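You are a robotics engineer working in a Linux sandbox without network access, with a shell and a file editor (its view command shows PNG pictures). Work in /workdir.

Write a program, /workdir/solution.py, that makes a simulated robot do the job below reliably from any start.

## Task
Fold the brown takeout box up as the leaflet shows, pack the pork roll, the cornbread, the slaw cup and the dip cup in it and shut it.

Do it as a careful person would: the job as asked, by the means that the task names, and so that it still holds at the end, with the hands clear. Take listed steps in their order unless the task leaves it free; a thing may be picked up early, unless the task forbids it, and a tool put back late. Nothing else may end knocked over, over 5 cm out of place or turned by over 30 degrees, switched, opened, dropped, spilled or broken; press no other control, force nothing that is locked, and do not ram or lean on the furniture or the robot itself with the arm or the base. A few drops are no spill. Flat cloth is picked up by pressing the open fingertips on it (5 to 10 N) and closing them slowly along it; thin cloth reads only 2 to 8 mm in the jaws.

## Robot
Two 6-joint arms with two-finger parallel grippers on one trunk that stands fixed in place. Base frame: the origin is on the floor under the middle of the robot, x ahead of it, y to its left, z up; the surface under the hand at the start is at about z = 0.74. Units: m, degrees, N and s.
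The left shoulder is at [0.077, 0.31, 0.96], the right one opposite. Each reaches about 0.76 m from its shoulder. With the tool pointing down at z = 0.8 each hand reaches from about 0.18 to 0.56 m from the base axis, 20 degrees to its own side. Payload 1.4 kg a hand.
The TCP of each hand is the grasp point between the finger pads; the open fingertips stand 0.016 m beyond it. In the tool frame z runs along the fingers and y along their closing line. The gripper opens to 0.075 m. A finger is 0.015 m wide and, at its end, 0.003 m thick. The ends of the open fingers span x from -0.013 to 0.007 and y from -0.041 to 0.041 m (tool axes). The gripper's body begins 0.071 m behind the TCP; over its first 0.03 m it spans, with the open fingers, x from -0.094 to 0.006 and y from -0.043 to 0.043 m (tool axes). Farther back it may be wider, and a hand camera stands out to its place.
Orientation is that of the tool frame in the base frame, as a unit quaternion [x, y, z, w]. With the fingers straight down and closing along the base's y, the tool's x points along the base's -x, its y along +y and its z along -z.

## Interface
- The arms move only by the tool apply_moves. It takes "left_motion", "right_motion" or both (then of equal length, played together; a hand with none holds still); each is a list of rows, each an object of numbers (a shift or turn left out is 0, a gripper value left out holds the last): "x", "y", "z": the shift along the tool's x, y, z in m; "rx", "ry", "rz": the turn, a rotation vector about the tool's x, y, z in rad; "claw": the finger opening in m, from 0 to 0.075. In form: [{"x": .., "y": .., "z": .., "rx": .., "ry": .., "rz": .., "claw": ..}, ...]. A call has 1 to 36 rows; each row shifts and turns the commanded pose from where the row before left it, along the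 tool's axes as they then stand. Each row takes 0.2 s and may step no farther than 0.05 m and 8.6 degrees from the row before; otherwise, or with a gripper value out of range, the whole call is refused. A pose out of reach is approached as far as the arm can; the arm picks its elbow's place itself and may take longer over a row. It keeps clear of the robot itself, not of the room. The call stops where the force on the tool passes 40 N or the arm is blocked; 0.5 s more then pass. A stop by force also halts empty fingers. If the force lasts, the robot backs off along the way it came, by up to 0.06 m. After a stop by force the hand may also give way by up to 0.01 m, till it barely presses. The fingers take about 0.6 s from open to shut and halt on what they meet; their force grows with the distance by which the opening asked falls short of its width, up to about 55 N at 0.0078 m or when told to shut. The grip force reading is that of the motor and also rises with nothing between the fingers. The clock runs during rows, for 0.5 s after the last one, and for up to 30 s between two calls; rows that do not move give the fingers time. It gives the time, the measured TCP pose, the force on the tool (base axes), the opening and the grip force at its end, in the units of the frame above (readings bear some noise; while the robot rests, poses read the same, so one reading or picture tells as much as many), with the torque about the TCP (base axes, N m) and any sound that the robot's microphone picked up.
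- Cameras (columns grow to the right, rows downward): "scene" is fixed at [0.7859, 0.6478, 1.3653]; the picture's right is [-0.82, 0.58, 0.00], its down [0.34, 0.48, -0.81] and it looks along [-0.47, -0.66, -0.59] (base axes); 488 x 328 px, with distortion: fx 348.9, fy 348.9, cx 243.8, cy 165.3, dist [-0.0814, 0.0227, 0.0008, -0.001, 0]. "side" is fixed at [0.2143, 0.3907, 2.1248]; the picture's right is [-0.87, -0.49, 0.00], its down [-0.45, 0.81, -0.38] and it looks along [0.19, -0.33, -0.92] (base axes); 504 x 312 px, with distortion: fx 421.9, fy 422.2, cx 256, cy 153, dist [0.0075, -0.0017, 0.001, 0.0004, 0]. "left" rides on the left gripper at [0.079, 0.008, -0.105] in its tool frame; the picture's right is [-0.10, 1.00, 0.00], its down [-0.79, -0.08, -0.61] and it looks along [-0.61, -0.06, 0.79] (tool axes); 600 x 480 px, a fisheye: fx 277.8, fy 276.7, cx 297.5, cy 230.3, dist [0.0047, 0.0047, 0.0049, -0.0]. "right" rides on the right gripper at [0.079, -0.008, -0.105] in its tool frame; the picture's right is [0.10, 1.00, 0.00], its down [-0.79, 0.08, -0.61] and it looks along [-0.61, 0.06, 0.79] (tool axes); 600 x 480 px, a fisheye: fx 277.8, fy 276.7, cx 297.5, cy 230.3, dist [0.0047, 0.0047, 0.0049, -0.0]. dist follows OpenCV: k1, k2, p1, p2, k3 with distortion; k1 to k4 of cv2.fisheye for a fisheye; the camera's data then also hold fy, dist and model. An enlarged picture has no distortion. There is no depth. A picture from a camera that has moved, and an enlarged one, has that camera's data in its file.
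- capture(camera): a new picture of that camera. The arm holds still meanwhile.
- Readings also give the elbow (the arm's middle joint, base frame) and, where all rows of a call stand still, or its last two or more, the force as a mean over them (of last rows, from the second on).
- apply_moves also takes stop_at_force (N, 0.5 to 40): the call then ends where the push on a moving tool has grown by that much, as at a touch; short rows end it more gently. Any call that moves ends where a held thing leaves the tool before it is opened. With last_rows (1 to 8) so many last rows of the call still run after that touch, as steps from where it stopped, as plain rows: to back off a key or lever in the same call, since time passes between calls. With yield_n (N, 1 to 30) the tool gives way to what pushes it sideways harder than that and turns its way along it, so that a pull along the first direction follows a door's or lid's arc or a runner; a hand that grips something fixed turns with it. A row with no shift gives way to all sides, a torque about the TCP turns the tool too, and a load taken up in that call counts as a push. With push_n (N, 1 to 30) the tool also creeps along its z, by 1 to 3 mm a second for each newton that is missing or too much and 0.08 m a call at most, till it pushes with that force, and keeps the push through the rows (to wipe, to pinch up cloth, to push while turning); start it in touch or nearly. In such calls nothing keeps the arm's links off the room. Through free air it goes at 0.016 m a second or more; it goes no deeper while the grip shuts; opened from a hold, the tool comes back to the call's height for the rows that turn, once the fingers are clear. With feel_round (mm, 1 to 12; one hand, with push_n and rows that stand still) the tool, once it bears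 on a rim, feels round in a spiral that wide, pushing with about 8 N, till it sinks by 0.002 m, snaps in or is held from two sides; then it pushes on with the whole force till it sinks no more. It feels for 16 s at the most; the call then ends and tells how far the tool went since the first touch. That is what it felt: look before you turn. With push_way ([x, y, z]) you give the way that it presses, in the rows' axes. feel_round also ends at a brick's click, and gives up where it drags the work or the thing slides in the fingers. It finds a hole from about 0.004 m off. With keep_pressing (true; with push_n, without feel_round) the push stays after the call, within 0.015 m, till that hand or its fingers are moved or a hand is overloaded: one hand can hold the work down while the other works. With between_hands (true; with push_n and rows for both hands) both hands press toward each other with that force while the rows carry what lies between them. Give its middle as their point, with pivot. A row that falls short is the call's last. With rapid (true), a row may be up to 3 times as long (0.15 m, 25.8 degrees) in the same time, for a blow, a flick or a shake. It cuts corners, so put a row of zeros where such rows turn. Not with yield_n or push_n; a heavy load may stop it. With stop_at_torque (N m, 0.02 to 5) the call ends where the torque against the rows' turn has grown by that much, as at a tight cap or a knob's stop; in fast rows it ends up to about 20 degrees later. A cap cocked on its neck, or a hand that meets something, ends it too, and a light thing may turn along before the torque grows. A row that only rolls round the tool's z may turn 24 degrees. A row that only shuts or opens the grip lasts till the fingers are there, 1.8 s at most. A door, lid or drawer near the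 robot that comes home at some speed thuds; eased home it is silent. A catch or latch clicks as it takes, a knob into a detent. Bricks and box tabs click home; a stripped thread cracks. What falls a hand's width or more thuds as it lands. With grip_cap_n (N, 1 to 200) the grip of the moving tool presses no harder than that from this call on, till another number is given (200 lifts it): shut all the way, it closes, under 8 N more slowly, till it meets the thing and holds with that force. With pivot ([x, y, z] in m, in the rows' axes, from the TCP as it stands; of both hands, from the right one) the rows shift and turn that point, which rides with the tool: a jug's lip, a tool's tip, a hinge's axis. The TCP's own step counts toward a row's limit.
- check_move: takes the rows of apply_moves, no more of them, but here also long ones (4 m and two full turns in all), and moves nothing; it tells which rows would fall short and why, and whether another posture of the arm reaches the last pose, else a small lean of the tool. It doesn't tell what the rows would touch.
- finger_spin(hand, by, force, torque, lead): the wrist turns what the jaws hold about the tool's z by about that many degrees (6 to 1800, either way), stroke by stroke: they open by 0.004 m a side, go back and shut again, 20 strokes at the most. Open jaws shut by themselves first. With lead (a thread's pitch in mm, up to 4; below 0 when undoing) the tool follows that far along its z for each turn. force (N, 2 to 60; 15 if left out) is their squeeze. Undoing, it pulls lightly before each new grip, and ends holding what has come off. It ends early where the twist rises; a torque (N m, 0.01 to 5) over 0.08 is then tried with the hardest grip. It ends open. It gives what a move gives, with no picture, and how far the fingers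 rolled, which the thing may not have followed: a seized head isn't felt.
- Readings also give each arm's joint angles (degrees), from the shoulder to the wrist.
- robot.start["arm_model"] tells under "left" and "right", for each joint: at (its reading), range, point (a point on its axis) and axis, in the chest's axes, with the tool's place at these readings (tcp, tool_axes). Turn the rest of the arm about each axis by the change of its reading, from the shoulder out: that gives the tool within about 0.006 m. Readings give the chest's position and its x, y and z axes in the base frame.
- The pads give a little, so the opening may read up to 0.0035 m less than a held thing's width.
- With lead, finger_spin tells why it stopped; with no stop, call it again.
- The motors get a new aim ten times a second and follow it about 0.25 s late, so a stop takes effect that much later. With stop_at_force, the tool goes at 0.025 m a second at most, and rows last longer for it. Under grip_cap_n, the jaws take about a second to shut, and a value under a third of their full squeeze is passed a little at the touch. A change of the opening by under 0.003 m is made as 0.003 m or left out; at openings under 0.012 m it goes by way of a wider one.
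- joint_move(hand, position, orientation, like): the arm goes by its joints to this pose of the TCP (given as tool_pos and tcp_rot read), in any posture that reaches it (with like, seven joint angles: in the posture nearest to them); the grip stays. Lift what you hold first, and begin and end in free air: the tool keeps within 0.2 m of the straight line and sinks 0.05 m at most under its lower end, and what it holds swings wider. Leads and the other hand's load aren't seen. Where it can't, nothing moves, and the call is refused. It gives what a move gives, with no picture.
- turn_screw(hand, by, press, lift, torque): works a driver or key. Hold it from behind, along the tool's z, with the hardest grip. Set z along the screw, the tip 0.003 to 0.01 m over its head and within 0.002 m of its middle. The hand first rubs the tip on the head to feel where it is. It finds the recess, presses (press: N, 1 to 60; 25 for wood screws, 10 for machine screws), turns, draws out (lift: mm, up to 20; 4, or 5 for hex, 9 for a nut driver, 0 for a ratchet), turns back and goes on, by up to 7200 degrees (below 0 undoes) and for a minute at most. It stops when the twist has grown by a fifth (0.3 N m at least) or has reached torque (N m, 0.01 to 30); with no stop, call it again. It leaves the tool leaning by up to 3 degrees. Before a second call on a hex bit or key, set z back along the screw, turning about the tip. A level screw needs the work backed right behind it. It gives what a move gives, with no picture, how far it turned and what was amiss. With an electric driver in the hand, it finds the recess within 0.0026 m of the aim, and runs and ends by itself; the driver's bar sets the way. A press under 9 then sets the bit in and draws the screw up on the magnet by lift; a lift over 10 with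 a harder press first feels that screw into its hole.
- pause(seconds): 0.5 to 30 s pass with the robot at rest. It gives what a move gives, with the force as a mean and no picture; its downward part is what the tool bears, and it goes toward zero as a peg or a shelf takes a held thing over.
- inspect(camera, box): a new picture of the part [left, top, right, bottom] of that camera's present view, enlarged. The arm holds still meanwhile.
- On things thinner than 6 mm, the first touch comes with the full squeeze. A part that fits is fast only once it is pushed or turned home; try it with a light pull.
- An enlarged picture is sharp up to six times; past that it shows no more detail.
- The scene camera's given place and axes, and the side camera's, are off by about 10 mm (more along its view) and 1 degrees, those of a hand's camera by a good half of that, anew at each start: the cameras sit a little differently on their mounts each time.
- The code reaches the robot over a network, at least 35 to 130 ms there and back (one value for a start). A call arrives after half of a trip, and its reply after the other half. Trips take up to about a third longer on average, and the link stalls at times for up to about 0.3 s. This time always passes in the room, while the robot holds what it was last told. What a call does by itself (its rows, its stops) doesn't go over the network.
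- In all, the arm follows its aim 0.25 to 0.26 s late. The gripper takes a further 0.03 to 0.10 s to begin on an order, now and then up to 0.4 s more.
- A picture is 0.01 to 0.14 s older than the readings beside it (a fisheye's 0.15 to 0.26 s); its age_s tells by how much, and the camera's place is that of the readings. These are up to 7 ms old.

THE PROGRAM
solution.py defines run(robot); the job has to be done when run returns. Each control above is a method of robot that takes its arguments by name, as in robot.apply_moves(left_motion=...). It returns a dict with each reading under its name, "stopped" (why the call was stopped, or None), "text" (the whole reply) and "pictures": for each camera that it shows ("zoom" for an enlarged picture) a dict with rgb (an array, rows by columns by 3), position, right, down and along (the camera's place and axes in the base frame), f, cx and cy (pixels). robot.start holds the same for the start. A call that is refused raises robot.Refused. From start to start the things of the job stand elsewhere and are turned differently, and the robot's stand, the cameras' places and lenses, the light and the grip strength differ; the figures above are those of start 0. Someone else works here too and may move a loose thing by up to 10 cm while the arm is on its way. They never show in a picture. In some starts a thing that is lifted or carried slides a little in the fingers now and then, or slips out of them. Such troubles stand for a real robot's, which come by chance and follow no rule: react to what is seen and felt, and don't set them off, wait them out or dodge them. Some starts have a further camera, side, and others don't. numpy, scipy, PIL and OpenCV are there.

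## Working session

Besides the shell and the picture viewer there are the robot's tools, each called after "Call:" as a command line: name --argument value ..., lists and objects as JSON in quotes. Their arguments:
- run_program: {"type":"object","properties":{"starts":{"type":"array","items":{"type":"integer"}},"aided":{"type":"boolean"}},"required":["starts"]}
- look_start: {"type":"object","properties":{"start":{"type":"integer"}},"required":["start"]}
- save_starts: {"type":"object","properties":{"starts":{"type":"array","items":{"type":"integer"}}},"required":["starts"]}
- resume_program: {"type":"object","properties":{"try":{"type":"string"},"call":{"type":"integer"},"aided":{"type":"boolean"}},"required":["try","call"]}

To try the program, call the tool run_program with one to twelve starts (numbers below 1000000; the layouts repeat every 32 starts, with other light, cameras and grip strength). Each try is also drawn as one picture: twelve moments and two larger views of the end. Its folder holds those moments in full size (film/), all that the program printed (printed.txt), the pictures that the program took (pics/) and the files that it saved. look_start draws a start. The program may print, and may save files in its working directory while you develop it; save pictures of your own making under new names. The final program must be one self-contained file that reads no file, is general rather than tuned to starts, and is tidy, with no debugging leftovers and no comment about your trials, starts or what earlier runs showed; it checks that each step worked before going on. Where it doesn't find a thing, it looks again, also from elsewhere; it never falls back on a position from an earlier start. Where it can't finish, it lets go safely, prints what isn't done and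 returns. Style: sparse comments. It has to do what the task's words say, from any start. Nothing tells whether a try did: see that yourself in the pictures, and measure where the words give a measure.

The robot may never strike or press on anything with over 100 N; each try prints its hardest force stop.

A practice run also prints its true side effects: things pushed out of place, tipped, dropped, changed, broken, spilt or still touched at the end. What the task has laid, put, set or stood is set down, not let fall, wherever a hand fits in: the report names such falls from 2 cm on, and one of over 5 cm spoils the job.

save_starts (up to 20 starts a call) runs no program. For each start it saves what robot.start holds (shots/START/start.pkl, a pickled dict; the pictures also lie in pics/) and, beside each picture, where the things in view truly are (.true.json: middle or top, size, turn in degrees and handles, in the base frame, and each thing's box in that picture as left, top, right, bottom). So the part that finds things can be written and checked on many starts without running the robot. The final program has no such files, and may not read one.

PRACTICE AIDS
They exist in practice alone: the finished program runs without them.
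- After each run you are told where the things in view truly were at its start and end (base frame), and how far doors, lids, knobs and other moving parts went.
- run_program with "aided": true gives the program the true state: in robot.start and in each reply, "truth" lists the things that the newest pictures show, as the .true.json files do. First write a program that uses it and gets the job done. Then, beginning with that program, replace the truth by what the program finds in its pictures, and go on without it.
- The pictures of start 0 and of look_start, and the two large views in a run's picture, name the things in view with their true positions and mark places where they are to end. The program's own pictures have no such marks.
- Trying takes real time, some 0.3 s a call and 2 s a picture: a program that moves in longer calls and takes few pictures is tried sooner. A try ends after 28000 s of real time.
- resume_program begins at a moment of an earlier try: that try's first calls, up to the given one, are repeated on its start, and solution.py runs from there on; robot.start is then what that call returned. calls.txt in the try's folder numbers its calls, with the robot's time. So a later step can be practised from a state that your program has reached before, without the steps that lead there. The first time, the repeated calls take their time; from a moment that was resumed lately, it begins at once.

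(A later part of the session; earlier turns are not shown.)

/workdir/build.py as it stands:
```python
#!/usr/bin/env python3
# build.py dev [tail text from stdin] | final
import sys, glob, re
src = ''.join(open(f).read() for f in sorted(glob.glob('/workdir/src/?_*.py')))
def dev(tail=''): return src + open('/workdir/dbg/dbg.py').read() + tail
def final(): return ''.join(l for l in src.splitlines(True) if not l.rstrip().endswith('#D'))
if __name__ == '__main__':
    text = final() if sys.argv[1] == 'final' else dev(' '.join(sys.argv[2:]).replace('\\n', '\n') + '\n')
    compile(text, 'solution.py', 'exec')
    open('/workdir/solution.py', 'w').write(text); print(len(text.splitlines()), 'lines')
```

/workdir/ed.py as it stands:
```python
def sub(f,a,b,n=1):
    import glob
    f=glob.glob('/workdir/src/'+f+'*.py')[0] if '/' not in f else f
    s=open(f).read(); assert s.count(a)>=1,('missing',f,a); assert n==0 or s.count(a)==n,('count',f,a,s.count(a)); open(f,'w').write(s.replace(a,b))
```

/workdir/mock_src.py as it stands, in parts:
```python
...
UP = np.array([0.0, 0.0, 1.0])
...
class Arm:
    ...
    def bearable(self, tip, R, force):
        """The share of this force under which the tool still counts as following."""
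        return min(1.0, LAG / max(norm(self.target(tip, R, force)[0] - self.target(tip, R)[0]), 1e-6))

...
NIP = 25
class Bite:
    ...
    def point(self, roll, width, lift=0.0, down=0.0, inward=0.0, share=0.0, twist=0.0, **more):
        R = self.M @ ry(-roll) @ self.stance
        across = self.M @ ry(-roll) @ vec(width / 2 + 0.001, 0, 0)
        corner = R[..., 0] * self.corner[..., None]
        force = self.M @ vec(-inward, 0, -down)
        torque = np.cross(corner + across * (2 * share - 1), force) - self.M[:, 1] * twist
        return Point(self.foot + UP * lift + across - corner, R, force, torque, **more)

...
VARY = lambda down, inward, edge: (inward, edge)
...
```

```bash
cd /workdir && sed -n 421,740p src/e_plan.py
```

```text
    angles = np.r_[np.arange(start, 55, 12), np.linspace(max(65, start), top, int((top - 35) / 17))]
    return Sweep([Touch(box.bent({name: a}), name, length - np.interp(a, (15, 25, 45, 100), (0.042, 0.03, 0.017, 0.013)), along,
                        np.interp(a - start, (0, 15, 100), (0.5, 1.2, 3.5)), np.interp(a, (30, 65), (4.5, 0))) for a in angles])


def lid_touch(box, back, lid, along):
    total = back + lid
    radius = span('lid') - 0.025 / sind(np.clip(total, 20, 65)) - np.interp(lid, (20, 66), (0, 0.035))
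    return Touch(box.bent({'back': back, 'lid': lid}), 'lid', radius, along, 1, np.interp(total, (100, 130), (0, -0.5)), lead=np.interp(total, (60, 110), (25, 0.1)))


def lid_sweep(box, along):
    now = box.angles['back'], box.angles['lid']
    states = [now] + [(a, max(now[1], a / 10)) for a in [*np.arange(now[0] + 12, 84, 13), 89]] + [(90, a) for a in (25, 40, 55) if a > now[1] + 4] + [(90, 67)]
    return Sweep([lid_touch(box, *state, along) for state in states], ('lid', 'flap'))


class Cage:
    """One of the open fingers on the lid, that far behind its front edge, and the other before the flap."""

    def __init__(self, box, along, behind, slant, width, push=0.0, press=0.0):
        O, M = box.bent({'flap': 0}).hinge('flap')
        self.box, self.name, self.width, self.thrust = box, 'flap', width, 0
        self.P = O + M @ vec(sind(slant) * width / 2 - behind, along, cosd(slant) * width / 2 - CARD / 2)
        self.away, self.force, self.inward = -M[:, 2], M @ vec(-push, 0, press), -M[:, 0]
        self.turn = M @ ry(slant - 90)

    def tips(self, Rs):
        return self.P - self.turn[:, 2] * jut(Rs, self.turn[:, 2])[..., None]

    def flaw(self, Rs, tips):
        return 0 * tips[:, 0]


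class Tuck(Sweep):
    def __init__(self, box, along):
        rest, width = box.angles['flap'], 0.054

        def cage(back, lid, flap, spare, push, press=0.0):
            slant = np.degrees(np.arccos((0.029 * sind(flap) + CARD / 2) / width))
            behind = width * sind(slant) - 0.029 * cosd(flap) - CARD / 2 - spare
            return Cage(box.bent({'back': back, 'lid': lid + 90 - back, 'flap': flap}), along, behind, slant, width, push, press)

        touches = [cage(90, 67, rest, 0.005, 0), cage(86, 67, rest, 0.001, 0, 0.3)]
        touches += [cage(86, 67, rest + (108 - rest) * f, 0, 4 * f) for f in (0.35, 0.7, 1)] + [cage(86, lid, 108, 0, 4, 0.5) for lid in (72, 78)]
        touches += [Cage(box.bent({'back': 88, 'lid': lid + 2, 'flap': 93}), along, 0.045, lid + 5, WIDE, 0, press) for lid, press in ((79, 1), (84, 3), (91, 7))]
        super().__init__(touches, ('flap', 'lid') + CHAIN)

    def postures(self, hand, middle):
        pitch, flip = combos(np.arange(-40, 41, 8.0), (1, -1))
        return rx(pitch) @ frame(UP, np.multiply.outer(flip, vec(0, 1, 0)))


class Stop(Touch):
    """Shut fingers pressed on the table against the foot of the back wall."""

    def __init__(self, box, along, force):
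        super().__init__(box.bent({'back': 86, 'lid': 71}), 'back', 0.003, along, 0)
        self.force = force

    def flaw(self, Rs, tips):
        return 6 * np.abs((tips - self.P) @ self.away)


def plan_shut(arms, box, things):
    """One hand carries the lid over and then stands behind the box while the other tucks the flap in."""
    def clearest(options, clouds, tuck):
        scores = [option.merit + crowding(ball_gap(*balls, *tuck.balls)) for option, balls in zip(options, clouds)]
        return max(scores), options[np.argmax(scores)]

    best, forces = NO_PLAN, (ZERO, -UP * 8, -UP * 8 - box.R[:, 1] * 3)
    backing = [Sweep([Stop(box, along, force) for force in forces], ('back',) + BACK_EARS) for along in (-0.03, 0, 0.03)]
    for arm in arms:
        presses = choices(arm, [lid_sweep(box, along) for along in (-0.05, 0, 0.05)], things, 8) if best.merit < 0.7 else []
        tucks = choices(arm.other, [Tuck(box, along) for along in (-0.04, 0, 0.04)], things, 6) if presses else []
        stops = choices(arm, backing, things, 6) if tucks else []
        ends = [arm.joints(o.sweep.touches[-1].tips(o.R), o.R) for o in presses]
        ends = [cloud(arm, q, q) for q in ends]
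        for tuck in tucks if stops else []:
            (pressing, press), (stopping, stop) = clearest(presses, ends, tuck), clearest(stops, [o.balls for o in stops], tuck)
            total = min(tuck.merit, pressing, stopping) + 0.1 * (tuck.merit + pressing + stopping - 3)
            if total > best.merit:
                best = Plan(total, arm, (press, tuck, stop))
    return best


def ear_sweep(box, name, lead):
    """The push is low on the ear and slides upward, so that it doesn't tip the wall in and jam the ear on the floor."""
    side, wall = np.sign(box.hinge(name)[1][2, 1]), PANELS[name][0]
    angles = np.linspace(box.angles[name] - 6, 150, 9)
    return Sweep([Touch(box.bent({name: a, wall: max(box.angles[wall], 89 * (k > 1))}), name, 0.046, side * np.interp(a, (10, 70), (-0.017, -0.009)),
                        np.interp(k, (0, 2, 8), (0, 0.5, 0.8)), lead=lead) for k, a in enumerate(angles)])


def pair_job(box, name):
    """The sweeps that would fold this panel, the spots at which the card can be held down meanwhile, and the force for that."""
    def spots(xs, ys):
        return list(box.w(np.c_[(*combos(xs, ys, CARD),)]))

    if name in WALLS:
        return [wall_sweep(box, name, a) for a in (-0.03, 0, 0.03)], spots((-0.04, 0.04), (-0.17, -0.13, -0.06, 0, 0.13, 0.2)), 10
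    if name in EARS:
        return [ear_sweep(box, name, lead) for lead in (12, 1)], spots((-0.05, 0.05), (-0.18, -0.12, -0.05, 0.05, 0.12, 0.2)), 8
    if name == 'top':
        return [Rollover(box, a) for a in (-0.02, 0, 0.02)], spots((-0.05, 0, 0.05), (0, 0.03, 0.06)), 10
    if name == 'back':
        boxes = [box] + [box.bent({'back': a, 'lid': a / 10}) for a in (10, 20, 32, 45, 58) if a > box.angles['back'] + 3]
        hauls = [Haul(boxes, wing, vec(0.028, side * a, 0), (wing,), 0.8) for wing, side in (('near wing', 1), ('far wing', -1)) for a in (-0.03, -0.01)]
        return hauls, spots((-0.05, -0.025, 0.025, 0.05), (0.01,)) + spots((-0.078, 0.078), (0.025,)), 10
    top, ys = (108, (0.17, 0.2, 0.23)) if name == 'flap' else (165, (0.17, 0.2, 0.23, 0.27))
    return [tuck_sweep(box, name, a, top) for a in (-0.02, 0, 0.02)], spots((-0.04, 0, 0.04), ys), 12


LOW, HIGH = 0.02, 0.075


def stations(food, goal, turn):
    """The food at short steps along its way."""
    shares = np.linspace(0, 1, 3 + int(norm(goal.c - food.c) / 0.025))
    return [Food(food.name, *(food.c + (goal.c - food.c) * share)[:2], food.yaw + turn * share) for share in shares]


def heights(arm, stops, tip, R, box, things):
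    """How high the food is carried at each stop: low wherever that is free."""
    q = arm.joints(np.array([at.w(tip) for at in stops]) + UP * LOW, np.array([at.R for at in stops]) @ R)
    free = slab_gap(np.array([at.balls()[0] for at in stops]) + UP * LOW, stops[0].balls()[1], box.slabs() + things) > 0.012
    free = np.r_[True, free & (room(arm, q, box, things, (), stops[0].loose) > 0.008), True]
    return np.where(free[:-2] & free[1:-1] & free[2:], LOW, HIGH)


def plan_carry(arms, food, goals, box, things):
    """The hand that best takes the food to one of the goals, with its grip in the food's frame, that goal and the turn on the way."""
    tips, Rs, flaws = food.grips()

    def merits(arm, at, kinds, width):
        P, Q = at.w(tips[:, kinds]).reshape(-1, 3), (at.R @ Rs[:, kinds]).reshape(-1, 3, 3)
        score = rate(arm, [(P + UP * z, Q, ZERO, box, (), width) for z in (0, 0.025, 0.05)], things).reshape(len(tips), -1)
        return np.where(score > 0.3, score, -np.inf)

    best = NO_PLAN
    for arm in arms:
        take = merits(arm, food, slice(None), food.wide)
        kinds = [k for k in np.argsort(flaws - take.max(0))[:30] if take[:, k].max() - flaws[k] > best.merit]
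        for rank, goal in enumerate(goals if kinds else []):
            turns = goal.yaw - food.yaw + food.turns() - food.turns()[:, None]
            swing = azimuth(goal.c - shoulder(arm.name)) - azimuth(food.c - shoulder(arm.name))
            both = np.minimum(take[:, None, kinds], merits(arm, goal, kinds, food.loose)) - flaws[kinds] - np.abs(wrap(turns - swing))[..., None] / 900 - rank / 40
            for i, j, k in zip(*np.unravel_index(np.argsort(-both, None)[:12], both.shape)):
                if both[i, j, k] <= best.merit:
                    break
                tip, R, turn = tips[i, kinds[k]], Rs[i, kinds[k]], swing + wrap(turns[i, j] - swing)
                stops = stations(food, goal, turn)
                P = np.array([at.w(tip) for at in stops]) + np.outer(heights(arm, stops, tip, R, box, things), UP)
                if rate(arm, [(P, np.array([at.R for at in stops]) @ R, ZERO, box, (), food.loose)], things).min() > 0.3:
                    best = Plan(both[i, j, k], arm, (tip, R, goal, turn))
    return best


def in_view(arm, q, lens, P):
    """Which of the points the hand's camera sees past the hand."""
    eye, axes = arm.camera(q)
    uv = project(lens, (P - eye[:, None]) @ axes) - [lens['cx'], lens['cy']]
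    return (norm(uv) < lens['f']) & (uv[..., 1] > 15 - lens['cy']) & (uv[..., 1] < np.maximum(10, np.abs(uv[..., 0]) - 110))


def plan_rest(arm, lens, target, box, things, eyes, other):
    """Where the arm can wait with its camera on the target, out of the fixed cameras' views and of the other arm's way."""
    x, y, z, roll = combos(np.arange(0.2, 0.56, 0.07), np.arange(-0.04, 0.6, 0.07) * SIDE[arm.name], (0.89, 0.95, 1.01, 1.07), np.arange(0, 360, 30))
    tips = np.c_[x, y, z]
    q, lee = arm.solve(tips, frame(target - tips, vec(1, 0.01, 0)) @ rz(roll) @ ry(8))
    q, tips, lee = q[lee > 6], tips[lee > 6], lee[lee > 6]
    P = np.r_[box.rim()[::12], target + hor(np.arange(0, 360, 30)) * 0.1]
    P = P[norm(P - target) < 0.2]
    centres, radii = bulk(*arm.body(q, WIDE, screen))
    score = merit(lee, np.minimum(room(arm, q, box, things, (), WIDE), guarded(arm, q, WIDE)) / 4) * 2 + 2 * crowding(ball_gap(centres, radii, *other) / 2.2)
    for eye in eyes:
        offsets = centres - np.float32(eye)
        score -= 1.5 * (offsets @ np.float32(unit(P - eye).T) > np.sqrt(norm(offsets) ** 2 - radii ** 2)[..., None]).any(1).mean(1)
    score += in_view(arm, q, lens, P).mean(1) - 1.5 * np.abs(norm(tips - target) - 0.25) - np.abs(q - arm.q).max(1) / 400
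    return q[np.argmax(score - 4 * np.maximum(0, 0.16 - SIDE[arm.name] * (tips - target)[:, 1]))]


def plan_views(arm, lens, box, things, count):
    """Unlike postures from which the hand's camera sees much of the blank's outline; from the first ones, card lies behind the fingertips."""
    qs = []
    for spot in box.w([(0, y, 0) for y in (-0.12, -0.04, 0.04, 0.12, 0.2)]):
        Rs = postures(arm.name, spot, (0, 15, 30, 45))
        for back in (0.13, 0.18, 0.24):
            q, lee = arm.solve(spot - Rs @ vec(RANDOM.uniform(-0.6, 0), 0, 1) * back, Rs)
            qs.append(q[lee > 10])
    q = np.concatenate(qs)
    q = q[in_view(arm, q, lens, box.contour(box.c + 100 * UP)[0][::4]).mean(1) > 0.45]
    q = q[(room(arm, q, box, things, (), WIDE) > 0.03) & (guarded(arm, q, WIDE) > 0.03)]
    if len(q) < count:
        raise Failed(f'the {arm.name} hand can\'t look at the blank')
    (tip, R), eye = arm.pose(q), arm.camera(q)[0]
    rays = tip - eye + R[..., 1] * vec(-0.06, 0.06)[:, None, None]
    hits = np.abs(box.b(eye + rays * ((TABLE - eye[:, 2]) / rays[..., 2])[..., None]) - [0, 0.08, 0])
    backed = ((hits[..., 0] < np.where(hits[..., 1] < 0.2, 0.13, 0.08)) & (hits[..., 1] < 0.24)).sum(0)
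    scaled, picks = q / [20, 20, 30, 40, 35, 60], []
    unlike = norm(scaled - scaled.mean(0))
    for k in range(count):
        picks.append(np.argmax(unlike + 10 * backed * (k < 3)))
        unlike = np.min([norm(scaled - scaled[i]) for i in picks], 0)
    tour = [arm.q]
    while picks:
        tour.append(q[picks.pop(np.argmin(np.abs(q[picks] - tour[-1]).max(1)))])
    return tour[1:]


# For each step: the oval of places that suit its hinge, the angle that a nip must give first, the angle that is enough, and where it comes to rest.
Step = namedtuple('Step', 'middle radii nip enough rest')
STEPS = {
    'near': Step((0.34, -0.05), (0.1, 0.22), 15, 82, 85),
    'far': Step((0.45, -0.08), (0.15, 0.22), 15, 82, 85),
    'far front ear': Step((0.43, 0.03), (0.1, 0.25), 0, 72, 85),
    'near front ear': Step((0.36, 0.05), (0.14, 0.22), 0, 72, 85),
    'far back ear': Step((0.43, -0.14), (0.14, 0.22), 0, 72, 85),
    'near back ear': Step((0.36, -0.1), (0.085, 0.27), 0, 72, 85),
    'top': Step((0.42, 0.07), (0.11, 0.22), 21, 0, 81),
    'pack': Step((0.4, 0.02), (0.1, 0.15), 0, 0, 0),
    'far wing': Step((0.4, -0.14), (0.13, 0.17), 13, 90, 95),
    'near wing': Step((0.32, -0.08), (0.08, 0.17), 13, 90, 95),
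    'flap': Step((0.36, -0.18), (0.11, 0.19), 13, 58, 66),
    'back': Step((0.35, -0.1), (0.11, 0.22), 0, 14, 18),
    'shut': Step((0.41, 0.07), (0.1, 0.17), 0, 0, 0),
}
LOCKED = {'front': 90, 'top': 81, 'inner': 98} | dict.fromkeys(FRONT_EARS, 90)


def outcome(step, box):
    """The angles that the step should leave; a wall's ears are bent back a little as it is creased."""
    if step in WALLS:
        return {step: STEPS[step].rest} | {ear: -13 for ear in EARS if step in lineage(ear)}
    return LOCKED if step == 'top' else {step: STEPS[step].rest} if step in PANELS else {}


def raised(box, step):
    return sum(box.angles[name] for name in (CHAIN[1:] if step == 'top' else [step]))


def flat(box, step):
    """Whether the step's panel lies too low for a finger to get under it."""
    return STEPS[step].nip > 0 and raised(box, step) < STEPS[step].nip


def claim(step, box):
    """The slabs that the box, and the fingers that work on it, take up on the table."""
    if step not in PANELS or not STEPS[step].nip:
        return box.shape()
    O, M = box.bent({step: 0}).hinge(step)
    return box.shape() + [(O + M[:, 0] * span(step), M, vec(0.035, 0.04, 0.02))]


def site(step, box, poses, leaflet, table, foods):
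    """For each pose of the box: how far it is from suiting the step, the room left to what can't be moved, and the room to each food."""
    origin, turns, places = box.moved((0, 0, 0)), np.float32(rz(-poses[:, 2])), np.float32(poses * [1, 1, 0])[:, None]
    rule, fixed = STEPS[step], leaflet.slabs()

    def placed(P):
        return np.float32(np.reshape(P, (-1, 3))) @ turns + places

    O, M = origin.bent({step: 0}).hinge(step) if step in PANELS else (origin.c, None)
    rim = origin.rim()[::4]
    moving = CARRIES[OWNER[::4], NAMES.index({'pack': 'front', 'shut': 'back'}.get(step, step))]
    raised = np.r_[rim[moving], rim[rim[:, 2] > TABLE + 0.04]] * [1, 1, 0] + UP * 0.82
    gaps = [slab_gap(placed(rim), 0.015, fixed), slab_gap(placed(O), 0.11 if rule.nip else 0.06, fixed), slab_gap(placed(raised), 0.01, TRUNK[:1]),
            table.inside(placed(origin.w(PANELS['base'][3]))).min(-1) + (0.02 if step == 'shut' else -0.005)]
    gaps.append(norm(placed(rim)[..., :2]).min(-1) - 0.09)
    if rule.nip:
        gaps.append(table.inside(placed(O + M[:, 0] * 0.071))[:, 0])
    rooms = [slab_gap((np.float32(food.balls()[0]) - places) @ turns.transpose(0, 2, 1), food.balls()[1], claim(step, origin)) for food in foods]
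    far = np.hypot(norm((placed(O)[:, 0, :2] - rule.middle) / rule.radii), (step == 'shut') * wrap(poses[:, 2] - 175) / 40)
    if rule.nip:
        far = np.maximum(far, np.min([norm((placed(O)[:, 0] - shoulder(name))[:, :2]) for name in SIDE], 0) * 4 - 0.85)
    return far, np.min(gaps, 0), np.reshape(rooms, (-1, len(poses)))


MOVE, ROOMY = 0.6, 0.022


def itinerary(steps, box, leaflet, table, foods):
    """Poses for the box, and for each step the box as it then stands and the cost of doing that step and the later ones from each pose."""
    yaws = np.r_[box.yaw, table.yaw + np.arange(-24, max(25, wrap(181 - table.yaw)), 8)]
    poses = np.r_[[box.pose], np.c_[(*combos(np.arange(0.25, 0.58, 0.02), np.arange(-0.33, 0.26, 0.02), yaws),)]]
    poses = poses[np.r_[True, site('pack', box, poses[1:], leaflet, table, [])[1] > -0.12]]
    boxes = [box]
    for step in steps[:-1]:
        boxes.append(boxes[-1].bent(outcome(step, boxes[-1])))
    costs, later = [], 0
    for k in reversed(range(len(steps))):
        far, gap, rooms = site(steps[k], boxes[k], poses, leaflet, table, foods if 'pack' in steps[k:] else [])
        cost = later + far ** 2 * 0.5 + 10 * np.maximum(0, far - 0.9) + 200 * np.maximum(0, 0.008 - gap) + 0.5 * ramp(-rooms, -0.035, -ROOMY).sum(0)
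        costs.insert(0, cost + np.abs(wrap(poses[:, 2] - table.yaw)) / 300 + 50 * (poses[:, 2] != box.yaw) * (not handles(boxes[k])))
        later = np.minimum(costs[0], costs[0].min() + MOVE)
    return poses, boxes, costs


def shelves(food, claimed, things, table):
    """Free places for the food within easy reach, the nearest first."""
    x, y, yaw = combos(np.arange(0.2, 0.72, 0.015), np.arange(-0.45, 0.6, 0.015), food.yaw + vec(0, 45, 90, 135) if food.long else food.yaw)
    places = np.c_[x, y, TABLE + 0 * x]
    centres, radii = food.balls()
    centres = np.float32(food.b(centres) @ rz(-yaw) + places[:, None])
    gap = np.min([table.inside(centres).min(-1) - 0.035, slab_gap(centres, radii, claimed) - ROOMY - 0.005, slab_gap(centres, radii, things) - 0.025,
                  slab_gap(centres, radii, TRUNK) - 0.06], 0)
    reach = np.min([norm((places - shoulder(name))[:, :2]) for name in SIDE], 0)
    cost = norm(places - food.c) + 3 * np.maximum(0, reach - 0.52) + 8 * np.maximum(0, 0.02 - gap) + np.abs(yaw - food.yaw) / 3000
    found = []
    for i in np.argsort(cost):
        if gap[i] > 0 and len(found) < 6 and all(norm(places[i] - other.c) > 0.05 for other in found):
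            found.append(Food(food.name, x[i], y[i], yaw[i]))
    return found
```

```bash
cd /workdir && cp -r src src_092 && PYTHONPATH=. python3 - <<'E'
from ed import sub
sub('e','NIP = 25','NIP = 22')
sub('g',"""        down = NIP * arm.bearable(*bite.point(bite.top / 3, arm.width)[:2], -UP * NIP)
        inward, edge = 0.3 * down, 0.62 * down + 1.5
        inward, edge = VARY(down, inward, edge)  #D
""","""        down = NIP * arm.bearable(*bite.point(bite.top / 3, arm.width, 0, NIP, 0.3 * NIP)[:3])
        inward, edge = 0.3 * down, 0.62 * down + 5
""")
sub('g',"edge - roll / 15 -","edge - roll / 30 -")
E
./build.py dev "RESUME = {647: '/workdir/runs/088_start17/ck_489.pkl'}\nTRIES = 3\nTROUBLES = 6" && ./lg.sh 092 17 | tail -5; cat lg.sh; ls runs | tail -12
```

```text
2795 lines
FAILED the right arm was held up (stopped in row 2 (right hand): the force on the tool passed its limit at 40 N (the readings are from after the stop); the commanded pose is now the measured one)
 fit 0.72 365
 LOOK 154 True err [-0.3 0.5 -0.2] top=6/6 near=98/1 far=5/5 WRONG ['near']
RES I near 1 1
END call 154 t 204.5 cpu 12 mem 174 front=0 top=6 inner=-1 back=-0 lid=0 flap=0 near=1 nbe=0 nfe=0 nw=0 far=5 fbe=0 ffe=-0 fw=0
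#!/bin/bash
# lg.sh run start : log without the bulky lines
grep -vE '^ (tips|misfit|fixed|table|blank|\[)' runs/$1_start$2/log.txt | cut -c1-${3:-200}
091_start19
091_start21
091_start7
091_start9
092_start1
092_start13
092_start17
092_start19
092_start2
092_start3
092_start5
092_start9
```

Call:
resume_program --try "088_start17" --call 489 --aided true

```text
start 17: the program ran to its end; ended at 1095 s after 377 calls; force stops 0; side effects: none; picture: runs/093_start17/film.png
truly, at the start (base frame, m): brown takeout box middle [0.412, -0.213, 0.741], turned 175.0 degrees; pork roll middle [0.495, 0.037, 0.759], turned -2.0 degrees; brown takeout box inside top [0.412, -0.215, 0.743], turned 175.0 degrees; cornbread middle [0.349, 0.072, 0.757], turned 54.0 degrees; slaw cup middle [0.577, 0.185, 0.76], turned -172.0 degrees; dip cup middle [0.459, 0.211, 0.756], turned 15.0 degrees; brown takeout box right side middle [0.285, -0.203, 0.741], turned to 0.0 degrees (shut 90.0, open 0.0); brown takeout box right front ear middle [0.294, -0.086, 0.741], turned to -0.0 degrees (shut 90.0, open 0.0); brown takeout box front wall middle [0.422, -0.095, 0.741], turned to -0.0 degrees (shut 90.0, open 0.0); brown takeout box wall top middle [0.424, -0.066, 0.741], turned to -0.0 degrees (shut 90.0, open 0.0); brown takeout box right back ear middle [0.275, -0.32, 0.741], turned to 0.0 degrees (shut 90.0, open 0.0); brown takeout box inner wall middle [0.426, -0.036, 0.741], turned to -0.0 degrees (shut 90.0, open 0.0); brown takeout box back wall middle [0.403, -0.331, 0.741], turned to -0.0 degrees (shut 90.0, open 0.0); brown takeout box left side middle [0.54, -0.223, 0.741], turned to 0.0 degrees (shut 90.0, open 0.0); brown takeout box left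 front ear middle [0.549, -0.106, 0.741], turned to -0.0 degrees (shut 90.0, open 0.0); brown takeout box right lid wing middle [0.276, -0.438, 0.741], turned to 0.0 degrees (shut 90.0, open 0.0)
truly, at the end (base frame, m): brown takeout box middle [0.366, -0.219, 0.741], turned 178.0 degrees; pork roll middle [0.509, 0.089, 0.759], turned -2.0 degrees; brown takeout box inside top [0.365, -0.221, 0.743], turned 178.0 degrees; cornbread middle [0.347, 0.117, 0.757], turned 54.0 degrees; slaw cup middle [0.577, 0.185, 0.76], turned -172.0 degrees; dip cup middle [0.459, 0.211, 0.756], turned 15.0 degrees; brown takeout box right back ear middle [0.287, -0.309, 0.772], turned to 81.1 degrees (shut 90.0, open 0.0); brown takeout box back wall middle [0.362, -0.337, 0.741], turned to 0.0 degrees (shut 90.0, open 0.0); brown takeout box inner wall middle [0.369, -0.1, 0.816], turned to 21.8 degrees (shut 90.0, open 0.0); brown takeout box left back ear middle [0.439, -0.313, 0.772], turned to 83.6 degrees (shut 90.0, open 0.0); brown takeout box right side middle [0.261, -0.216, 0.768], turned to 82.4 degrees (shut 90.0, open 0.0); brown takeout box wall top middle [0.369, -0.095, 0.787], turned to 27.3 degrees (shut 90.0, open 0.0); brown takeout box lid middle [0.359, -0.45, 0.741], turned to 0.0 degrees (shut 90.0, open 0.0); brown takeout box right front ear middle [0.292, -0.124, 0.772], turned to 81.8 degrees (shut 90.0, open 0.0); brown takeout box left side middle [0.47, -0.222, 0.768], turned to 82.7 degrees (shut 90.0, open 0.0); brown takeout box front wall middle [0.369, -0.111, 0.763], turned to 53.0 degrees (shut 90.0, open 0.0)
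truly, parts that move: brown takeout box right side turns from 90 (shut) to 0 (open) degrees: 0 at the start, 0 to 149.4 on the way, 82.4 at the end; brown takeout box right front ear turns from 90 (shut) to 0 (open) degrees: -0 at the start, -38.1 to 143.3 on the way, 81.8 at the end; brown takeout box front wall turns from 90 (shut) to 0 (open) degrees: -0 at the start, -0.2 to 94 on the way, 53 at the end; brown takeout box wall top turns from 90 (shut) to 0 (open) degrees: -0 at the start, -0.1 to 51.5 on the way, 27.3 at the end; brown takeout box right back ear turns from 90 (shut) to 0 (open) degrees: 0 at the start, -38.1 to 147.5 on the way, 81.1 at the end; brown takeout box inner wall turns from 90 (shut) to 0 (open) degrees: -0 at the start, -0.2 to 45.3 on the way, 21.8 at the end; brown takeout box back wall turns from 90 (shut) to 0 (open) degrees: -0 at the start, -1.2 to 0.2 on the way, 0 at the end; brown takeout box left side turns from 90 (shut) to 0 (open) degrees: 0 at the start, 0 to 146.7 on the way, 82.7 at the end
Trouble at the step "top": the top panel stays flat
Trouble at the step "top": the left arm was held up (stopped in row 2 (left hand): the arm was blocked (hand on something outside); the commanded pose is now the measured one)
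Stopped: the step "top" does not succeed. Not done: top, pack, far wing, near wing, flap, back, shut.
```

```bash
cd /workdir && ./lg.sh 093 17 170 | grep -v ' r[0-9]* A ' | head -230
```

```text
== top (try 1) call 489 t 0 cpu 1 [386.7 -190.6 -179.8]
 nip 0.67 top right top 40 [0. -0.1 -1. ] [0. 1. -0.1]
 glance right 56 0.88 60 [-1.2 -1.6 -0. ]
 496 press A (-7.9 1.0) B (68.9 -1.1) phi -1.6 w 74.8 sq 0.1 <378 -191 180> front=-0 top=0 inner=0
 497 close A (-6.3 0.9) B (57.9 -1.5) phi -2.1 w 62.2 sq 3.3 <378 -189 180> front=-0 top=0 inner=0
 498 load A (-6.9 0.9) B (55.6 -1.9) phi -2.5 w 60.5 sq 8.1 <378 -189 180> front=-0 top=1 inner=0
 fit 0.98 395
 LOOK 510 True err [-0.1 -0.4 -0.5] near=89/88 nbe=80/82 nfe=78/80 far=88/87 fbe=84/85 ffe=80/77 
 nip 0.68 top right top 40 [0. -0.1 -1. ] [0. 1. -0.1]
 glance right 55 0.90 58 [-1.9 -0.3 -0.3]
 516 press A (-9.1 0.9) B (67.9 -1.8) phi -2.1 w 75.0 sq 0.1 <378 -194 180> front=-0 top=1 inner=-0
 517 close A (-4.5 1.0) B (60.2 -0.7) phi -1.5 w 62.7 sq 7.5 <379 -191 180> front=-0 top=1 inner=0
 518 load A (-4.4 0.4) B (58.5 -1.9) phi -2.1 w 61.0 sq 8.9 <379 -191 180> front=-0 top=1 inner=0
 fit 0.98 401
 LOOK 530 True err [-0.5 0.5 -0.7] top=10/1 inner=0/11 near=89/88 nbe=80/82 nfe=78/79 far=88/87 fbe=84/85 ffe=80/77 WRONG ['top', 'inner']
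 nip 0.68 top right top 40 [0. -0.1 -1. ] [0. 1. -0.1]
 glance right 55 0.90 60 [-2.2 -0. 0.2]
 537 press A (-8.8 1.2) B (68.0 -1.4) phi -2.0 w 74.8 sq 0.0 <380 -198 180> front=-0 top=1 inner=11
 538 close A (-5.3 1.4) B (59.0 -0.7) phi -1.9 w 62.4 sq 7.0 <380 -194 180> front=-0 top=2 inner=11
 539 load A (-5.4 1.0) B (57.3 -1.3) phi -2.1 w 60.8 sq 8.0 <381 -194 180> front=-0 top=2 inner=11
 fit 0.97 397
 LOOK 551 True err [-0.4 -0.1 -1. ] top=3/2 inner=11/12 near=89/88 nbe=80/82 nfe=78/79 far=88/87 fbe=84/84 ffe=80/77 
 nip 0.69 top right top 40 [0. -0.1 -1. ] [0. 1. -0.1]
 glance right 59 0.89 61 [-1.2 -0.9 0.2]
 558 press A (-9.8 1.6) B (66.9 -1.1) phi -2.0 w 74.8 sq 0.0 <381 -203 180> front=-0 top=2 inner=12
 559 close A (-5.7 1.7) B (57.9 -0.4) phi -1.9 w 61.6 sq 7.7 <381 -199 179> front=-0 top=2 inner=13
 560 load A (-5.9 1.0) B (56.0 -1.2) phi -2.1 w 59.9 sq 10.7 <381 -200 179> front=-0 top=2 inner=13
 fit 0.97 391
 LOOK 572 True err [-0.5 0.2 -0.4] top=6/4 inner=11/14 near=89/88 nbe=80/82 nfe=78/79 far=88/87 fbe=84/84 ffe=80/77 
 nip 0.69 top right top 40 [0. -0.1 -1. ] [0. 1. -0.1]
 glance right 58 0.89 61 [-1.1 -1.3 0.1]
 579 press A (-9.6 1.5) B (67.2 -1.5) phi -2.2 w 74.8 sq 0.1 <382 -205 179> front=-0 top=4 inner=14
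 580 close A (-5.5 1.1) B (58.1 -1.1) phi -2.0 w 61.6 sq 3.1 <383 -200 179> front=-0 top=4 inner=14
 581 load A (-4.4 0.9) B (56.0 -1.7) phi -2.5 w 58.5 sq 9.4 <382 -201 179> front=-0 top=3 inner=15
 fit 0.98 398
 LOOK 593 True err [-0.9 0.1 -1. ] top=3/2 inner=11/12 near=89/88 nbe=80/82 nfe=78/79 far=88/87 fbe=84/84 ffe=80/77 
 nip 0.69 top right top 40 [0. -0.1 -1. ] [0. 1. -0.1]
 glance right 59 0.89 61 [-2.6 0.1 -0.2]
 600 press A (-11.8 1.1) B (65.1 -1.5) phi -1.9 w 75.0 sq 0.1 <383 -210 179> front=-0 top=2 inner=12
 601 close A (-8.6 0.8) B (58.3 -1.2) phi -1.7 w 65.0 sq 7.3 <383 -207 178> front=-0 top=2 inner=13
 602 load A (-7.8 0.6) B (55.7 -1.2) phi -1.6 w 61.6 sq 8.6 <383 -208 178> front=-0 top=2 inner=13
 fit 0.97 398
 LOOK 614 True err [-0.6 -0.4 -0.3] top=4/2 inner=11/13 near=89/88 nbe=80/82 nfe=78/79 far=88/87 fbe=84/84 ffe=80/76 
 nip 0.71 top right top 40 [0. -0.1 -1. ] [0. 1. -0.1]
 glance right 59 0.90 61 [-1.1 -1.1 0.1]
 619 press A (-8.9 1.5) B (67.5 -1.4) phi -2.1 w 74.5 sq 0.1 <384 -220 178> front=-0 top=2 inner=13
 620 close A (-5.0 1.0) B (59.1 -1.1) phi -1.9 w 62.2 sq 6.0 <384 -215 178> front=-0 top=2 inner=13
 621 load A (-5.6 1.1) B (57.2 -1.5) phi -2.4 w 60.8 sq 8.9 <384 -216 178> front=-0 top=2 inner=13
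 fit 0.98 400
 LOOK 633 True err [0.1 -0.3 -0.1] top=5/2 inner=11/15 near=89/88 nbe=80/82 nfe=78/79 far=88/87 fbe=84/84 ffe=80/76 
PRINT Trouble at the step "top": the top panel stays flat
 fit 0.72 744
 LOOK 639 True err [-1.3 0.2 -0. ] front=96/-0 top=130/2 inner=0/15 near=88/88 nbe=80/82 nfe=74/? far=87/87 fbe=84/84 ffe=79/? WRONG ['front']
 FOOD 643 cornbread err [-3.3 0.1 1.3] 0.83 170 
 FOOD 643 slaw cup err [-1.8 -1. 0. ] 0.74 98 
 FOOD 643 dip cup err [-4.6 -0. 0. ] 1.00 67 
 FOOD 643 pork roll err [-2.6 0.1 -1.6] 0.88 249 
== top (try 2) call 643 t 840 cpu 11 [391.6 -224.8 -182.3]
== top (try 3) call 643 t 840 cpu 12 [391.6 -224.8 -182.3]
 pair 0.94 top left z [-0.3 0.1 -1. ] x [1. 0.2 -0.3] pin [0. 60.] [0. 0. -1.]
 pin right [-0.1 1.1 -1.3]
 glance left 67 0.61 101 [-0.8 1.2 -0. ]
 651 inner 22 48 86 err [2 4 -1] pin [0 -1] <384 -225 177> front=0 top=2 inner=15
 652 inner 44 50 88 err [9 -8 -17] pin [0 0] <384 -225 177> front=0 top=2 inner=15
 653 inner 66 52 90 err [5 -19 -8] pin [0 2] <384 -225 177> front=0 top=2 inner=15
 654 inner 88 54 92 err [3 -28 -12] pin [0 3] <384 -225 177> front=0 top=2 inner=15
 655 inner 90 90 50 err [0 9 -5] pin [0 0] <384 -225 177> front=0 top=2 inner=15
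 clamp 27.400000000000002 0.0 [0.8 0.7 -4.5] <384 -225 177> front=0 top=2 inner=15
 clamp 21.3 0.0 [2. -0.2 -4.9] <384 -225 177> front=0 top=2 inner=15
 clamp 15.4 0.1 [1.9 -0.3 -4.8] <384 -225 177> front=0 top=2 inner=15
 clamp 8.7 0.1 [1.8 -0.2 -4.7] <384 -225 177> front=0 top=2 inner=15
 clamp 0.0 44.7 [1.9 -0.2 -4.6] <384 -225 177> front=0 top=2 inner=15
 fit 0.72 719
 LOOK 669 True err [-0.8 0.2 -0. ] front=138/0 top=30/2 inner=102/15 near=88/88 nbe=79/81 nfe=86/79 far=87/? fbe=83/84 ffe=82/76 WRONG ['front']
== top (try 3) call 669 t 876 cpu 15 [392.1 -224.9 -182.3]
 try top [370. -190. -179.8] cost 3.14 merit 0.92
 haul 1.00 right 1 [392.1 -224.9 -182.3] [370. -190. -179.8]
 glance right 91 0.74 126 [0.9 0.3 0.1]
 wall near 2.5 19.7 <381 -225 178> top=2 inner=15 near=87 nbe=81 nfe=79 far=87 fbe=84 ffe=76
 left [0.9 1. -0.5] <361 -189 180 t1> top=2 inner=15 near=87 nbe=81 nfe=79 far=87 fbe=84 ffe=76
 fit 0.75 668
 LOOK 687 True err [-1. 0.6 -0.5] top=53/2 inner=86/15 near=87/87 nbe=79/81 nfe=86/79 far=87/? fbe=82/84 ffe=81/76 WRONG ['top', 'inner']
 nip 0.65 top right top 40 [0. -0.1 -1. ] [0. 1. -0.1]
 glance right 57 0.89 62 [-2.5 -0.7 0.1]
 695 press A (-10.2 1.2) B (66.8 -1.3) phi -1.8 w 75.0 sq 0.0 <361 -189 180> front=-0 top=2 inner=15
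 696 close A (-6.7 1.2) B (57.2 -0.9) phi -1.9 w 61.9 sq 5.7 <361 -186 180> front=-0 top=2 inner=15
 697 load A (-6.2 1.1) B (54.6 -1.3) phi -2.2 w 58.8 sq 11.9 <361 -186 180> front=-0 top=2 inner=16
 fit 0.97 403
 LOOK 709 True err [-0.8 0.4 -0.7] top=3/3 inner=15/15 near=87/87 nbe=79/81 nfe=86/79 far=87/87 fbe=82/84 ffe=81/76 
 nip 0.64 top right top 40 [0. -0.1 -1. ] [0. 1. -0.1]
 glance right 57 0.88 59 [-1.3 -1. -0.1]
 717 press A (-7.7 1.0) B (69.3 -1.2) phi -1.7 w 75.0 sq 0.1 <362 -190 180> front=-0 top=3 inner=15
 718 close A (-4.7 1.1) B (56.6 -1.3) phi -2.2 w 59.4 sq 2.6 <362 -187 180> front=-0 top=3 inner=15
 719 load A (-4.3 1.0) B (54.4 -1.6) phi -2.6 w 56.8 sq 11.2 <362 -187 180> front=-0 top=2 inner=16
 fit 0.97 393
 LOOK 731 True err [-0.9 0.1 -0.9] top=4/3 inner=15/15 near=87/87 nbe=79/81 nfe=86/79 far=87/87 fbe=82/84 ffe=81/76 
 nip 0.64 top right top 40 [0. -0.1 -1. ] [0. 1. -0.1]
 glance right 63 0.89 61 [-1.2 -0.9 -0.1]
 739 press A (-11.0 1.3) B (65.8 -1.5) phi -2.1 w 74.8 sq 0.1 <363 -190 180> front=-0 top=3 inner=15
 740 close A (-6.2 1.0) B (58.0 -1.1) phi -1.9 w 62.2 sq 6.7 <363 -186 179> front=-0 top=3 inner=16
 741 load A (-5.7 0.9) B (55.7 -1.5) phi -2.2 w 59.4 sq 9.3 <363 -186 179> front=-0 top=3 inner=16
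 fit 0.97 399
 LOOK 753 True err [-0.3 0.4 -0.5] top=3/2 inner=15/16 near=87/87 nbe=79/81 nfe=86/79 far=87/87 fbe=82/84 ffe=81/76 
 nip 0.64 top right top 40 [0. -0.1 -1. ] [0. 1. -0.1]
 glance right 57 0.89 61 [-2.8 0.5 -0. ]
 759 press A (-9.7 1.4) B (67.0 -1.3) phi -2.1 w 74.8 sq 0.2 <364 -195 179> front=-0 top=2 inner=16
 760 close A (-4.8 0.9) B (59.3 -1.3) phi -2.0 w 62.2 sq 6.8 <365 -191 179> front=-0 top=2 inner=16
 761 load A (-4.1 1.0) B (56.9 -1.3) phi -2.1 w 59.1 sq 10.5 <365 -191 179> front=-0 top=2 inner=16
 fit 0.97 402
 LOOK 773 True err [-0.3 0.8 -0.7] top=5/3 inner=15/16 near=87/87 nbe=79/81 nfe=86/79 far=87/87 fbe=82/84 ffe=81/76 
 nip 0.64 top right top 40 [0. -0.1 -1. ] [0. 1. -0.1]
 glance right 61 0.88 60 [-1.2 -0.7 0.1]
 781 press A (-12.7 1.5) B (63.4 -1.4) phi -2.2 w 74.2 sq 0.1 <365 -196 179> front=-0 top=3 inner=16
 782 close A (-7.3 0.9) B (56.2 -1.0) phi -1.7 w 61.6 sq 6.0 <366 -192 179> front=-0 top=3 inner=17
 783 load A (-6.7 1.1) B (53.8 -0.8) phi -1.7 w 58.5 sq 10.1 <366 -192 179> front=-0 top=3 inner=18
 fit 0.98 403
 LOOK 795 True err [-0. 0.4 0.1] top=4/3 inner=15/16 near=87/87 nbe=79/81 nfe=86/79 far=87/87 fbe=82/84 ffe=81/76 
 nip 0.66 top right top 40 [0. -0.1 -1. ] [0. 1. -0.1]
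 glance right 61 0.89 63 [-2.6 0.7 0.1]
 803 press A (-9.2 1.4) B (67.5 -1.3) phi -2.0 w 74.8 sq 0.1 <365 -204 178> front=-0 top=3 inner=16
 804 close A (-3.7 1.2) B (58.4 -0.8) phi -1.9 w 60.2 sq 5.4 <366 -200 178> front=-0 top=3 inner=16
 805 load A (-4.7 1.0) B (56.1 -1.5) phi -2.4 w 58.8 sq 8.2 <366 -201 178> front=-0 top=2 inner=17
 fit 0.97 395
 LOOK 817 True err [-0.6 0.3 -0.2] top=5/3 inner=15/16 near=87/87 nbe=79/81 nfe=86/79 far=87/87 fbe=82/84 ffe=81/76 
== top (try 4) call 817 t 1041 cpu 24 [374.3 -201.8 -181.5]
 pair 0.92 top left z [-0.5 -0.1 -0.8] x [0.8 -0.2 -0.5] pin [-0. 60.] [-0.4 -0.5 -0.8]
 pin right [2.2 -5.9 -1.9]
 glance left 91 0.97 90 [-0.6 -0.6 1.9]
 828 inner 0 5 15 err [-4 1 2] pin [0 -1] <366 -203 178> front=-0 top=2 inner=16
 829 inner 8 27 15 err [-4 -9 -4] pin [0 -1] <366 -203 178> front=3 top=8 inner=26
 830 inner 22 27 15 err [-4 7 7] pin [0 -2] <366 -203 178> front=12 top=17 inner=45
 831 inner 38 27 15 err [-4 -11 -5] pin [0 -1] <366 -203 178> front=17 top=17 inner=45
 832 inner 55 27 15 err [-1 15 11] pin [0 -2] <366 -203 178> front=55 top=15 inner=42
 833 inner 72 27 15 err [4 -9 -6] pin [0 -1] <366 -203 178> front=62 top=14 inner=38
 834 inner 90 27 15 err [4 -8 -10] pin [0 -1] <366 -203 178> front=91 top=11 inner=28
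 835 inner 55 22 15 err [3 11 2] pin [0 -1] <366 -203 178> front=66 top=6 inner=24
 836 inner 45 22 15 err [1 1 5] pin [0 0] <366 -203 178> front=52 top=6 inner=23
 837 inner 62 24 15 err [0 2 2] pin [0 -1] <366 -203 178> front=65 top=7 inner=24
 838 inner 78 26 15 err [0 1 1] pin [0 -1] <366 -203 178> front=81 top=7 inner=24
 839 inner 90 35 15 err [1 -2 1] pin [0 -2] <366 -203 178> front=91 top=10 inner=26
 840 inner 90 54 0 err [1 2 -1] pin [0 -2] <366 -203 178> front=94 top=18 inner=39
 841 inner 90 72 0 err [2 -2 4] pin [0 -2] <366 -203 178> front=94 top=18 inner=40
 842 inner 90 72 0 err [2 1 0] pin [0 -2] <366 -203 178> front=94 top=31 inner=43
 843 inner 90 90 0 err [2 -1 4] pin [0 -1] <366 -203 178> front=94 top=40 inner=43
 844 inner 90 90 0 err [2 -1 4] pin [0 -1] <366 -203 178> front=94 top=41 inner=42
 845 inner 90 90 0 err [2 0 3] pin [0 -1] <366 -203 178> front=94 top=42 inner=41
 846 inner 90 90 0 err [2 0 3] pin [0 -1] <366 -203 178> front=94 top=44 inner=41
 847 inner 90 90 17 err [2 -4 10] pin [0 -1] <366 -203 178> front=94 top=46 inner=38
 848 inner 90 90 17 err [3 -3 9] pin [0 -1] <366 -203 178> front=94 top=48 inner=36
 849 inner 90 90 17 err [3 -3 8] pin [0 -1] <366 -203 178> front=93 top=50 inner=36
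 850 inner 90 90 17 err [3 -3 8] pin [0 -1] <366 -203 178> front=93 top=51 inner=35
 851 inner 90 90 35 err [2 -13 16] pin [-1 1] <366 -203 178> front=93 top=52 inner=35
 !! 852 apply_moves stopped in row 2 (left hand): the arm was blocked (hand on something outside); the commanded pose is now the measured one
PRINT Trouble at the step "top": the left arm was held up (stopped in row 2 (left hand): the arm was blocked (hand on something outside); the commanded pose is now the me
 !! 854 joint_move 
 !! 856 joint_move 
 fit 0.93 673
 LOOK 862 True err [-2.2 1.8 -0.1] front=55/53 top=45/27 inner=0/22 near=84/82 nbe=78/81 nfe=79/82 far=82/83 fbe=84/84 ffe=83/? WRONG ['top', 'inner']
 FOOD 866 cornbread err [-1.7 -1.1 9.5] 0.81 86 
 FOOD 866 slaw cup err [-2. -1.3 0. ] 0.77 124 
 FOOD 866 dip cup err [-5.5 2.6 0. ] 0.68 85 
 FOOD 866 pork roll err [0.4 1.4 0.4] 0.91 144 
== top (try 4) call 866 t 1092 cpu 29 [372.7 -217.3 -181.4]
PRINT Stopped: the step "top" does not succeed. Not done: top, pack, far wing, near wing, flap, back, shut.
END call 866 t 1092.5 cpu 29 mem 164 front=53 top=27 inner=22 back=0 lid=0 flap=0 near=82 nbe=81 nfe=82 nw=0 far=83 fbe=84 ffe=89 fw=0
```

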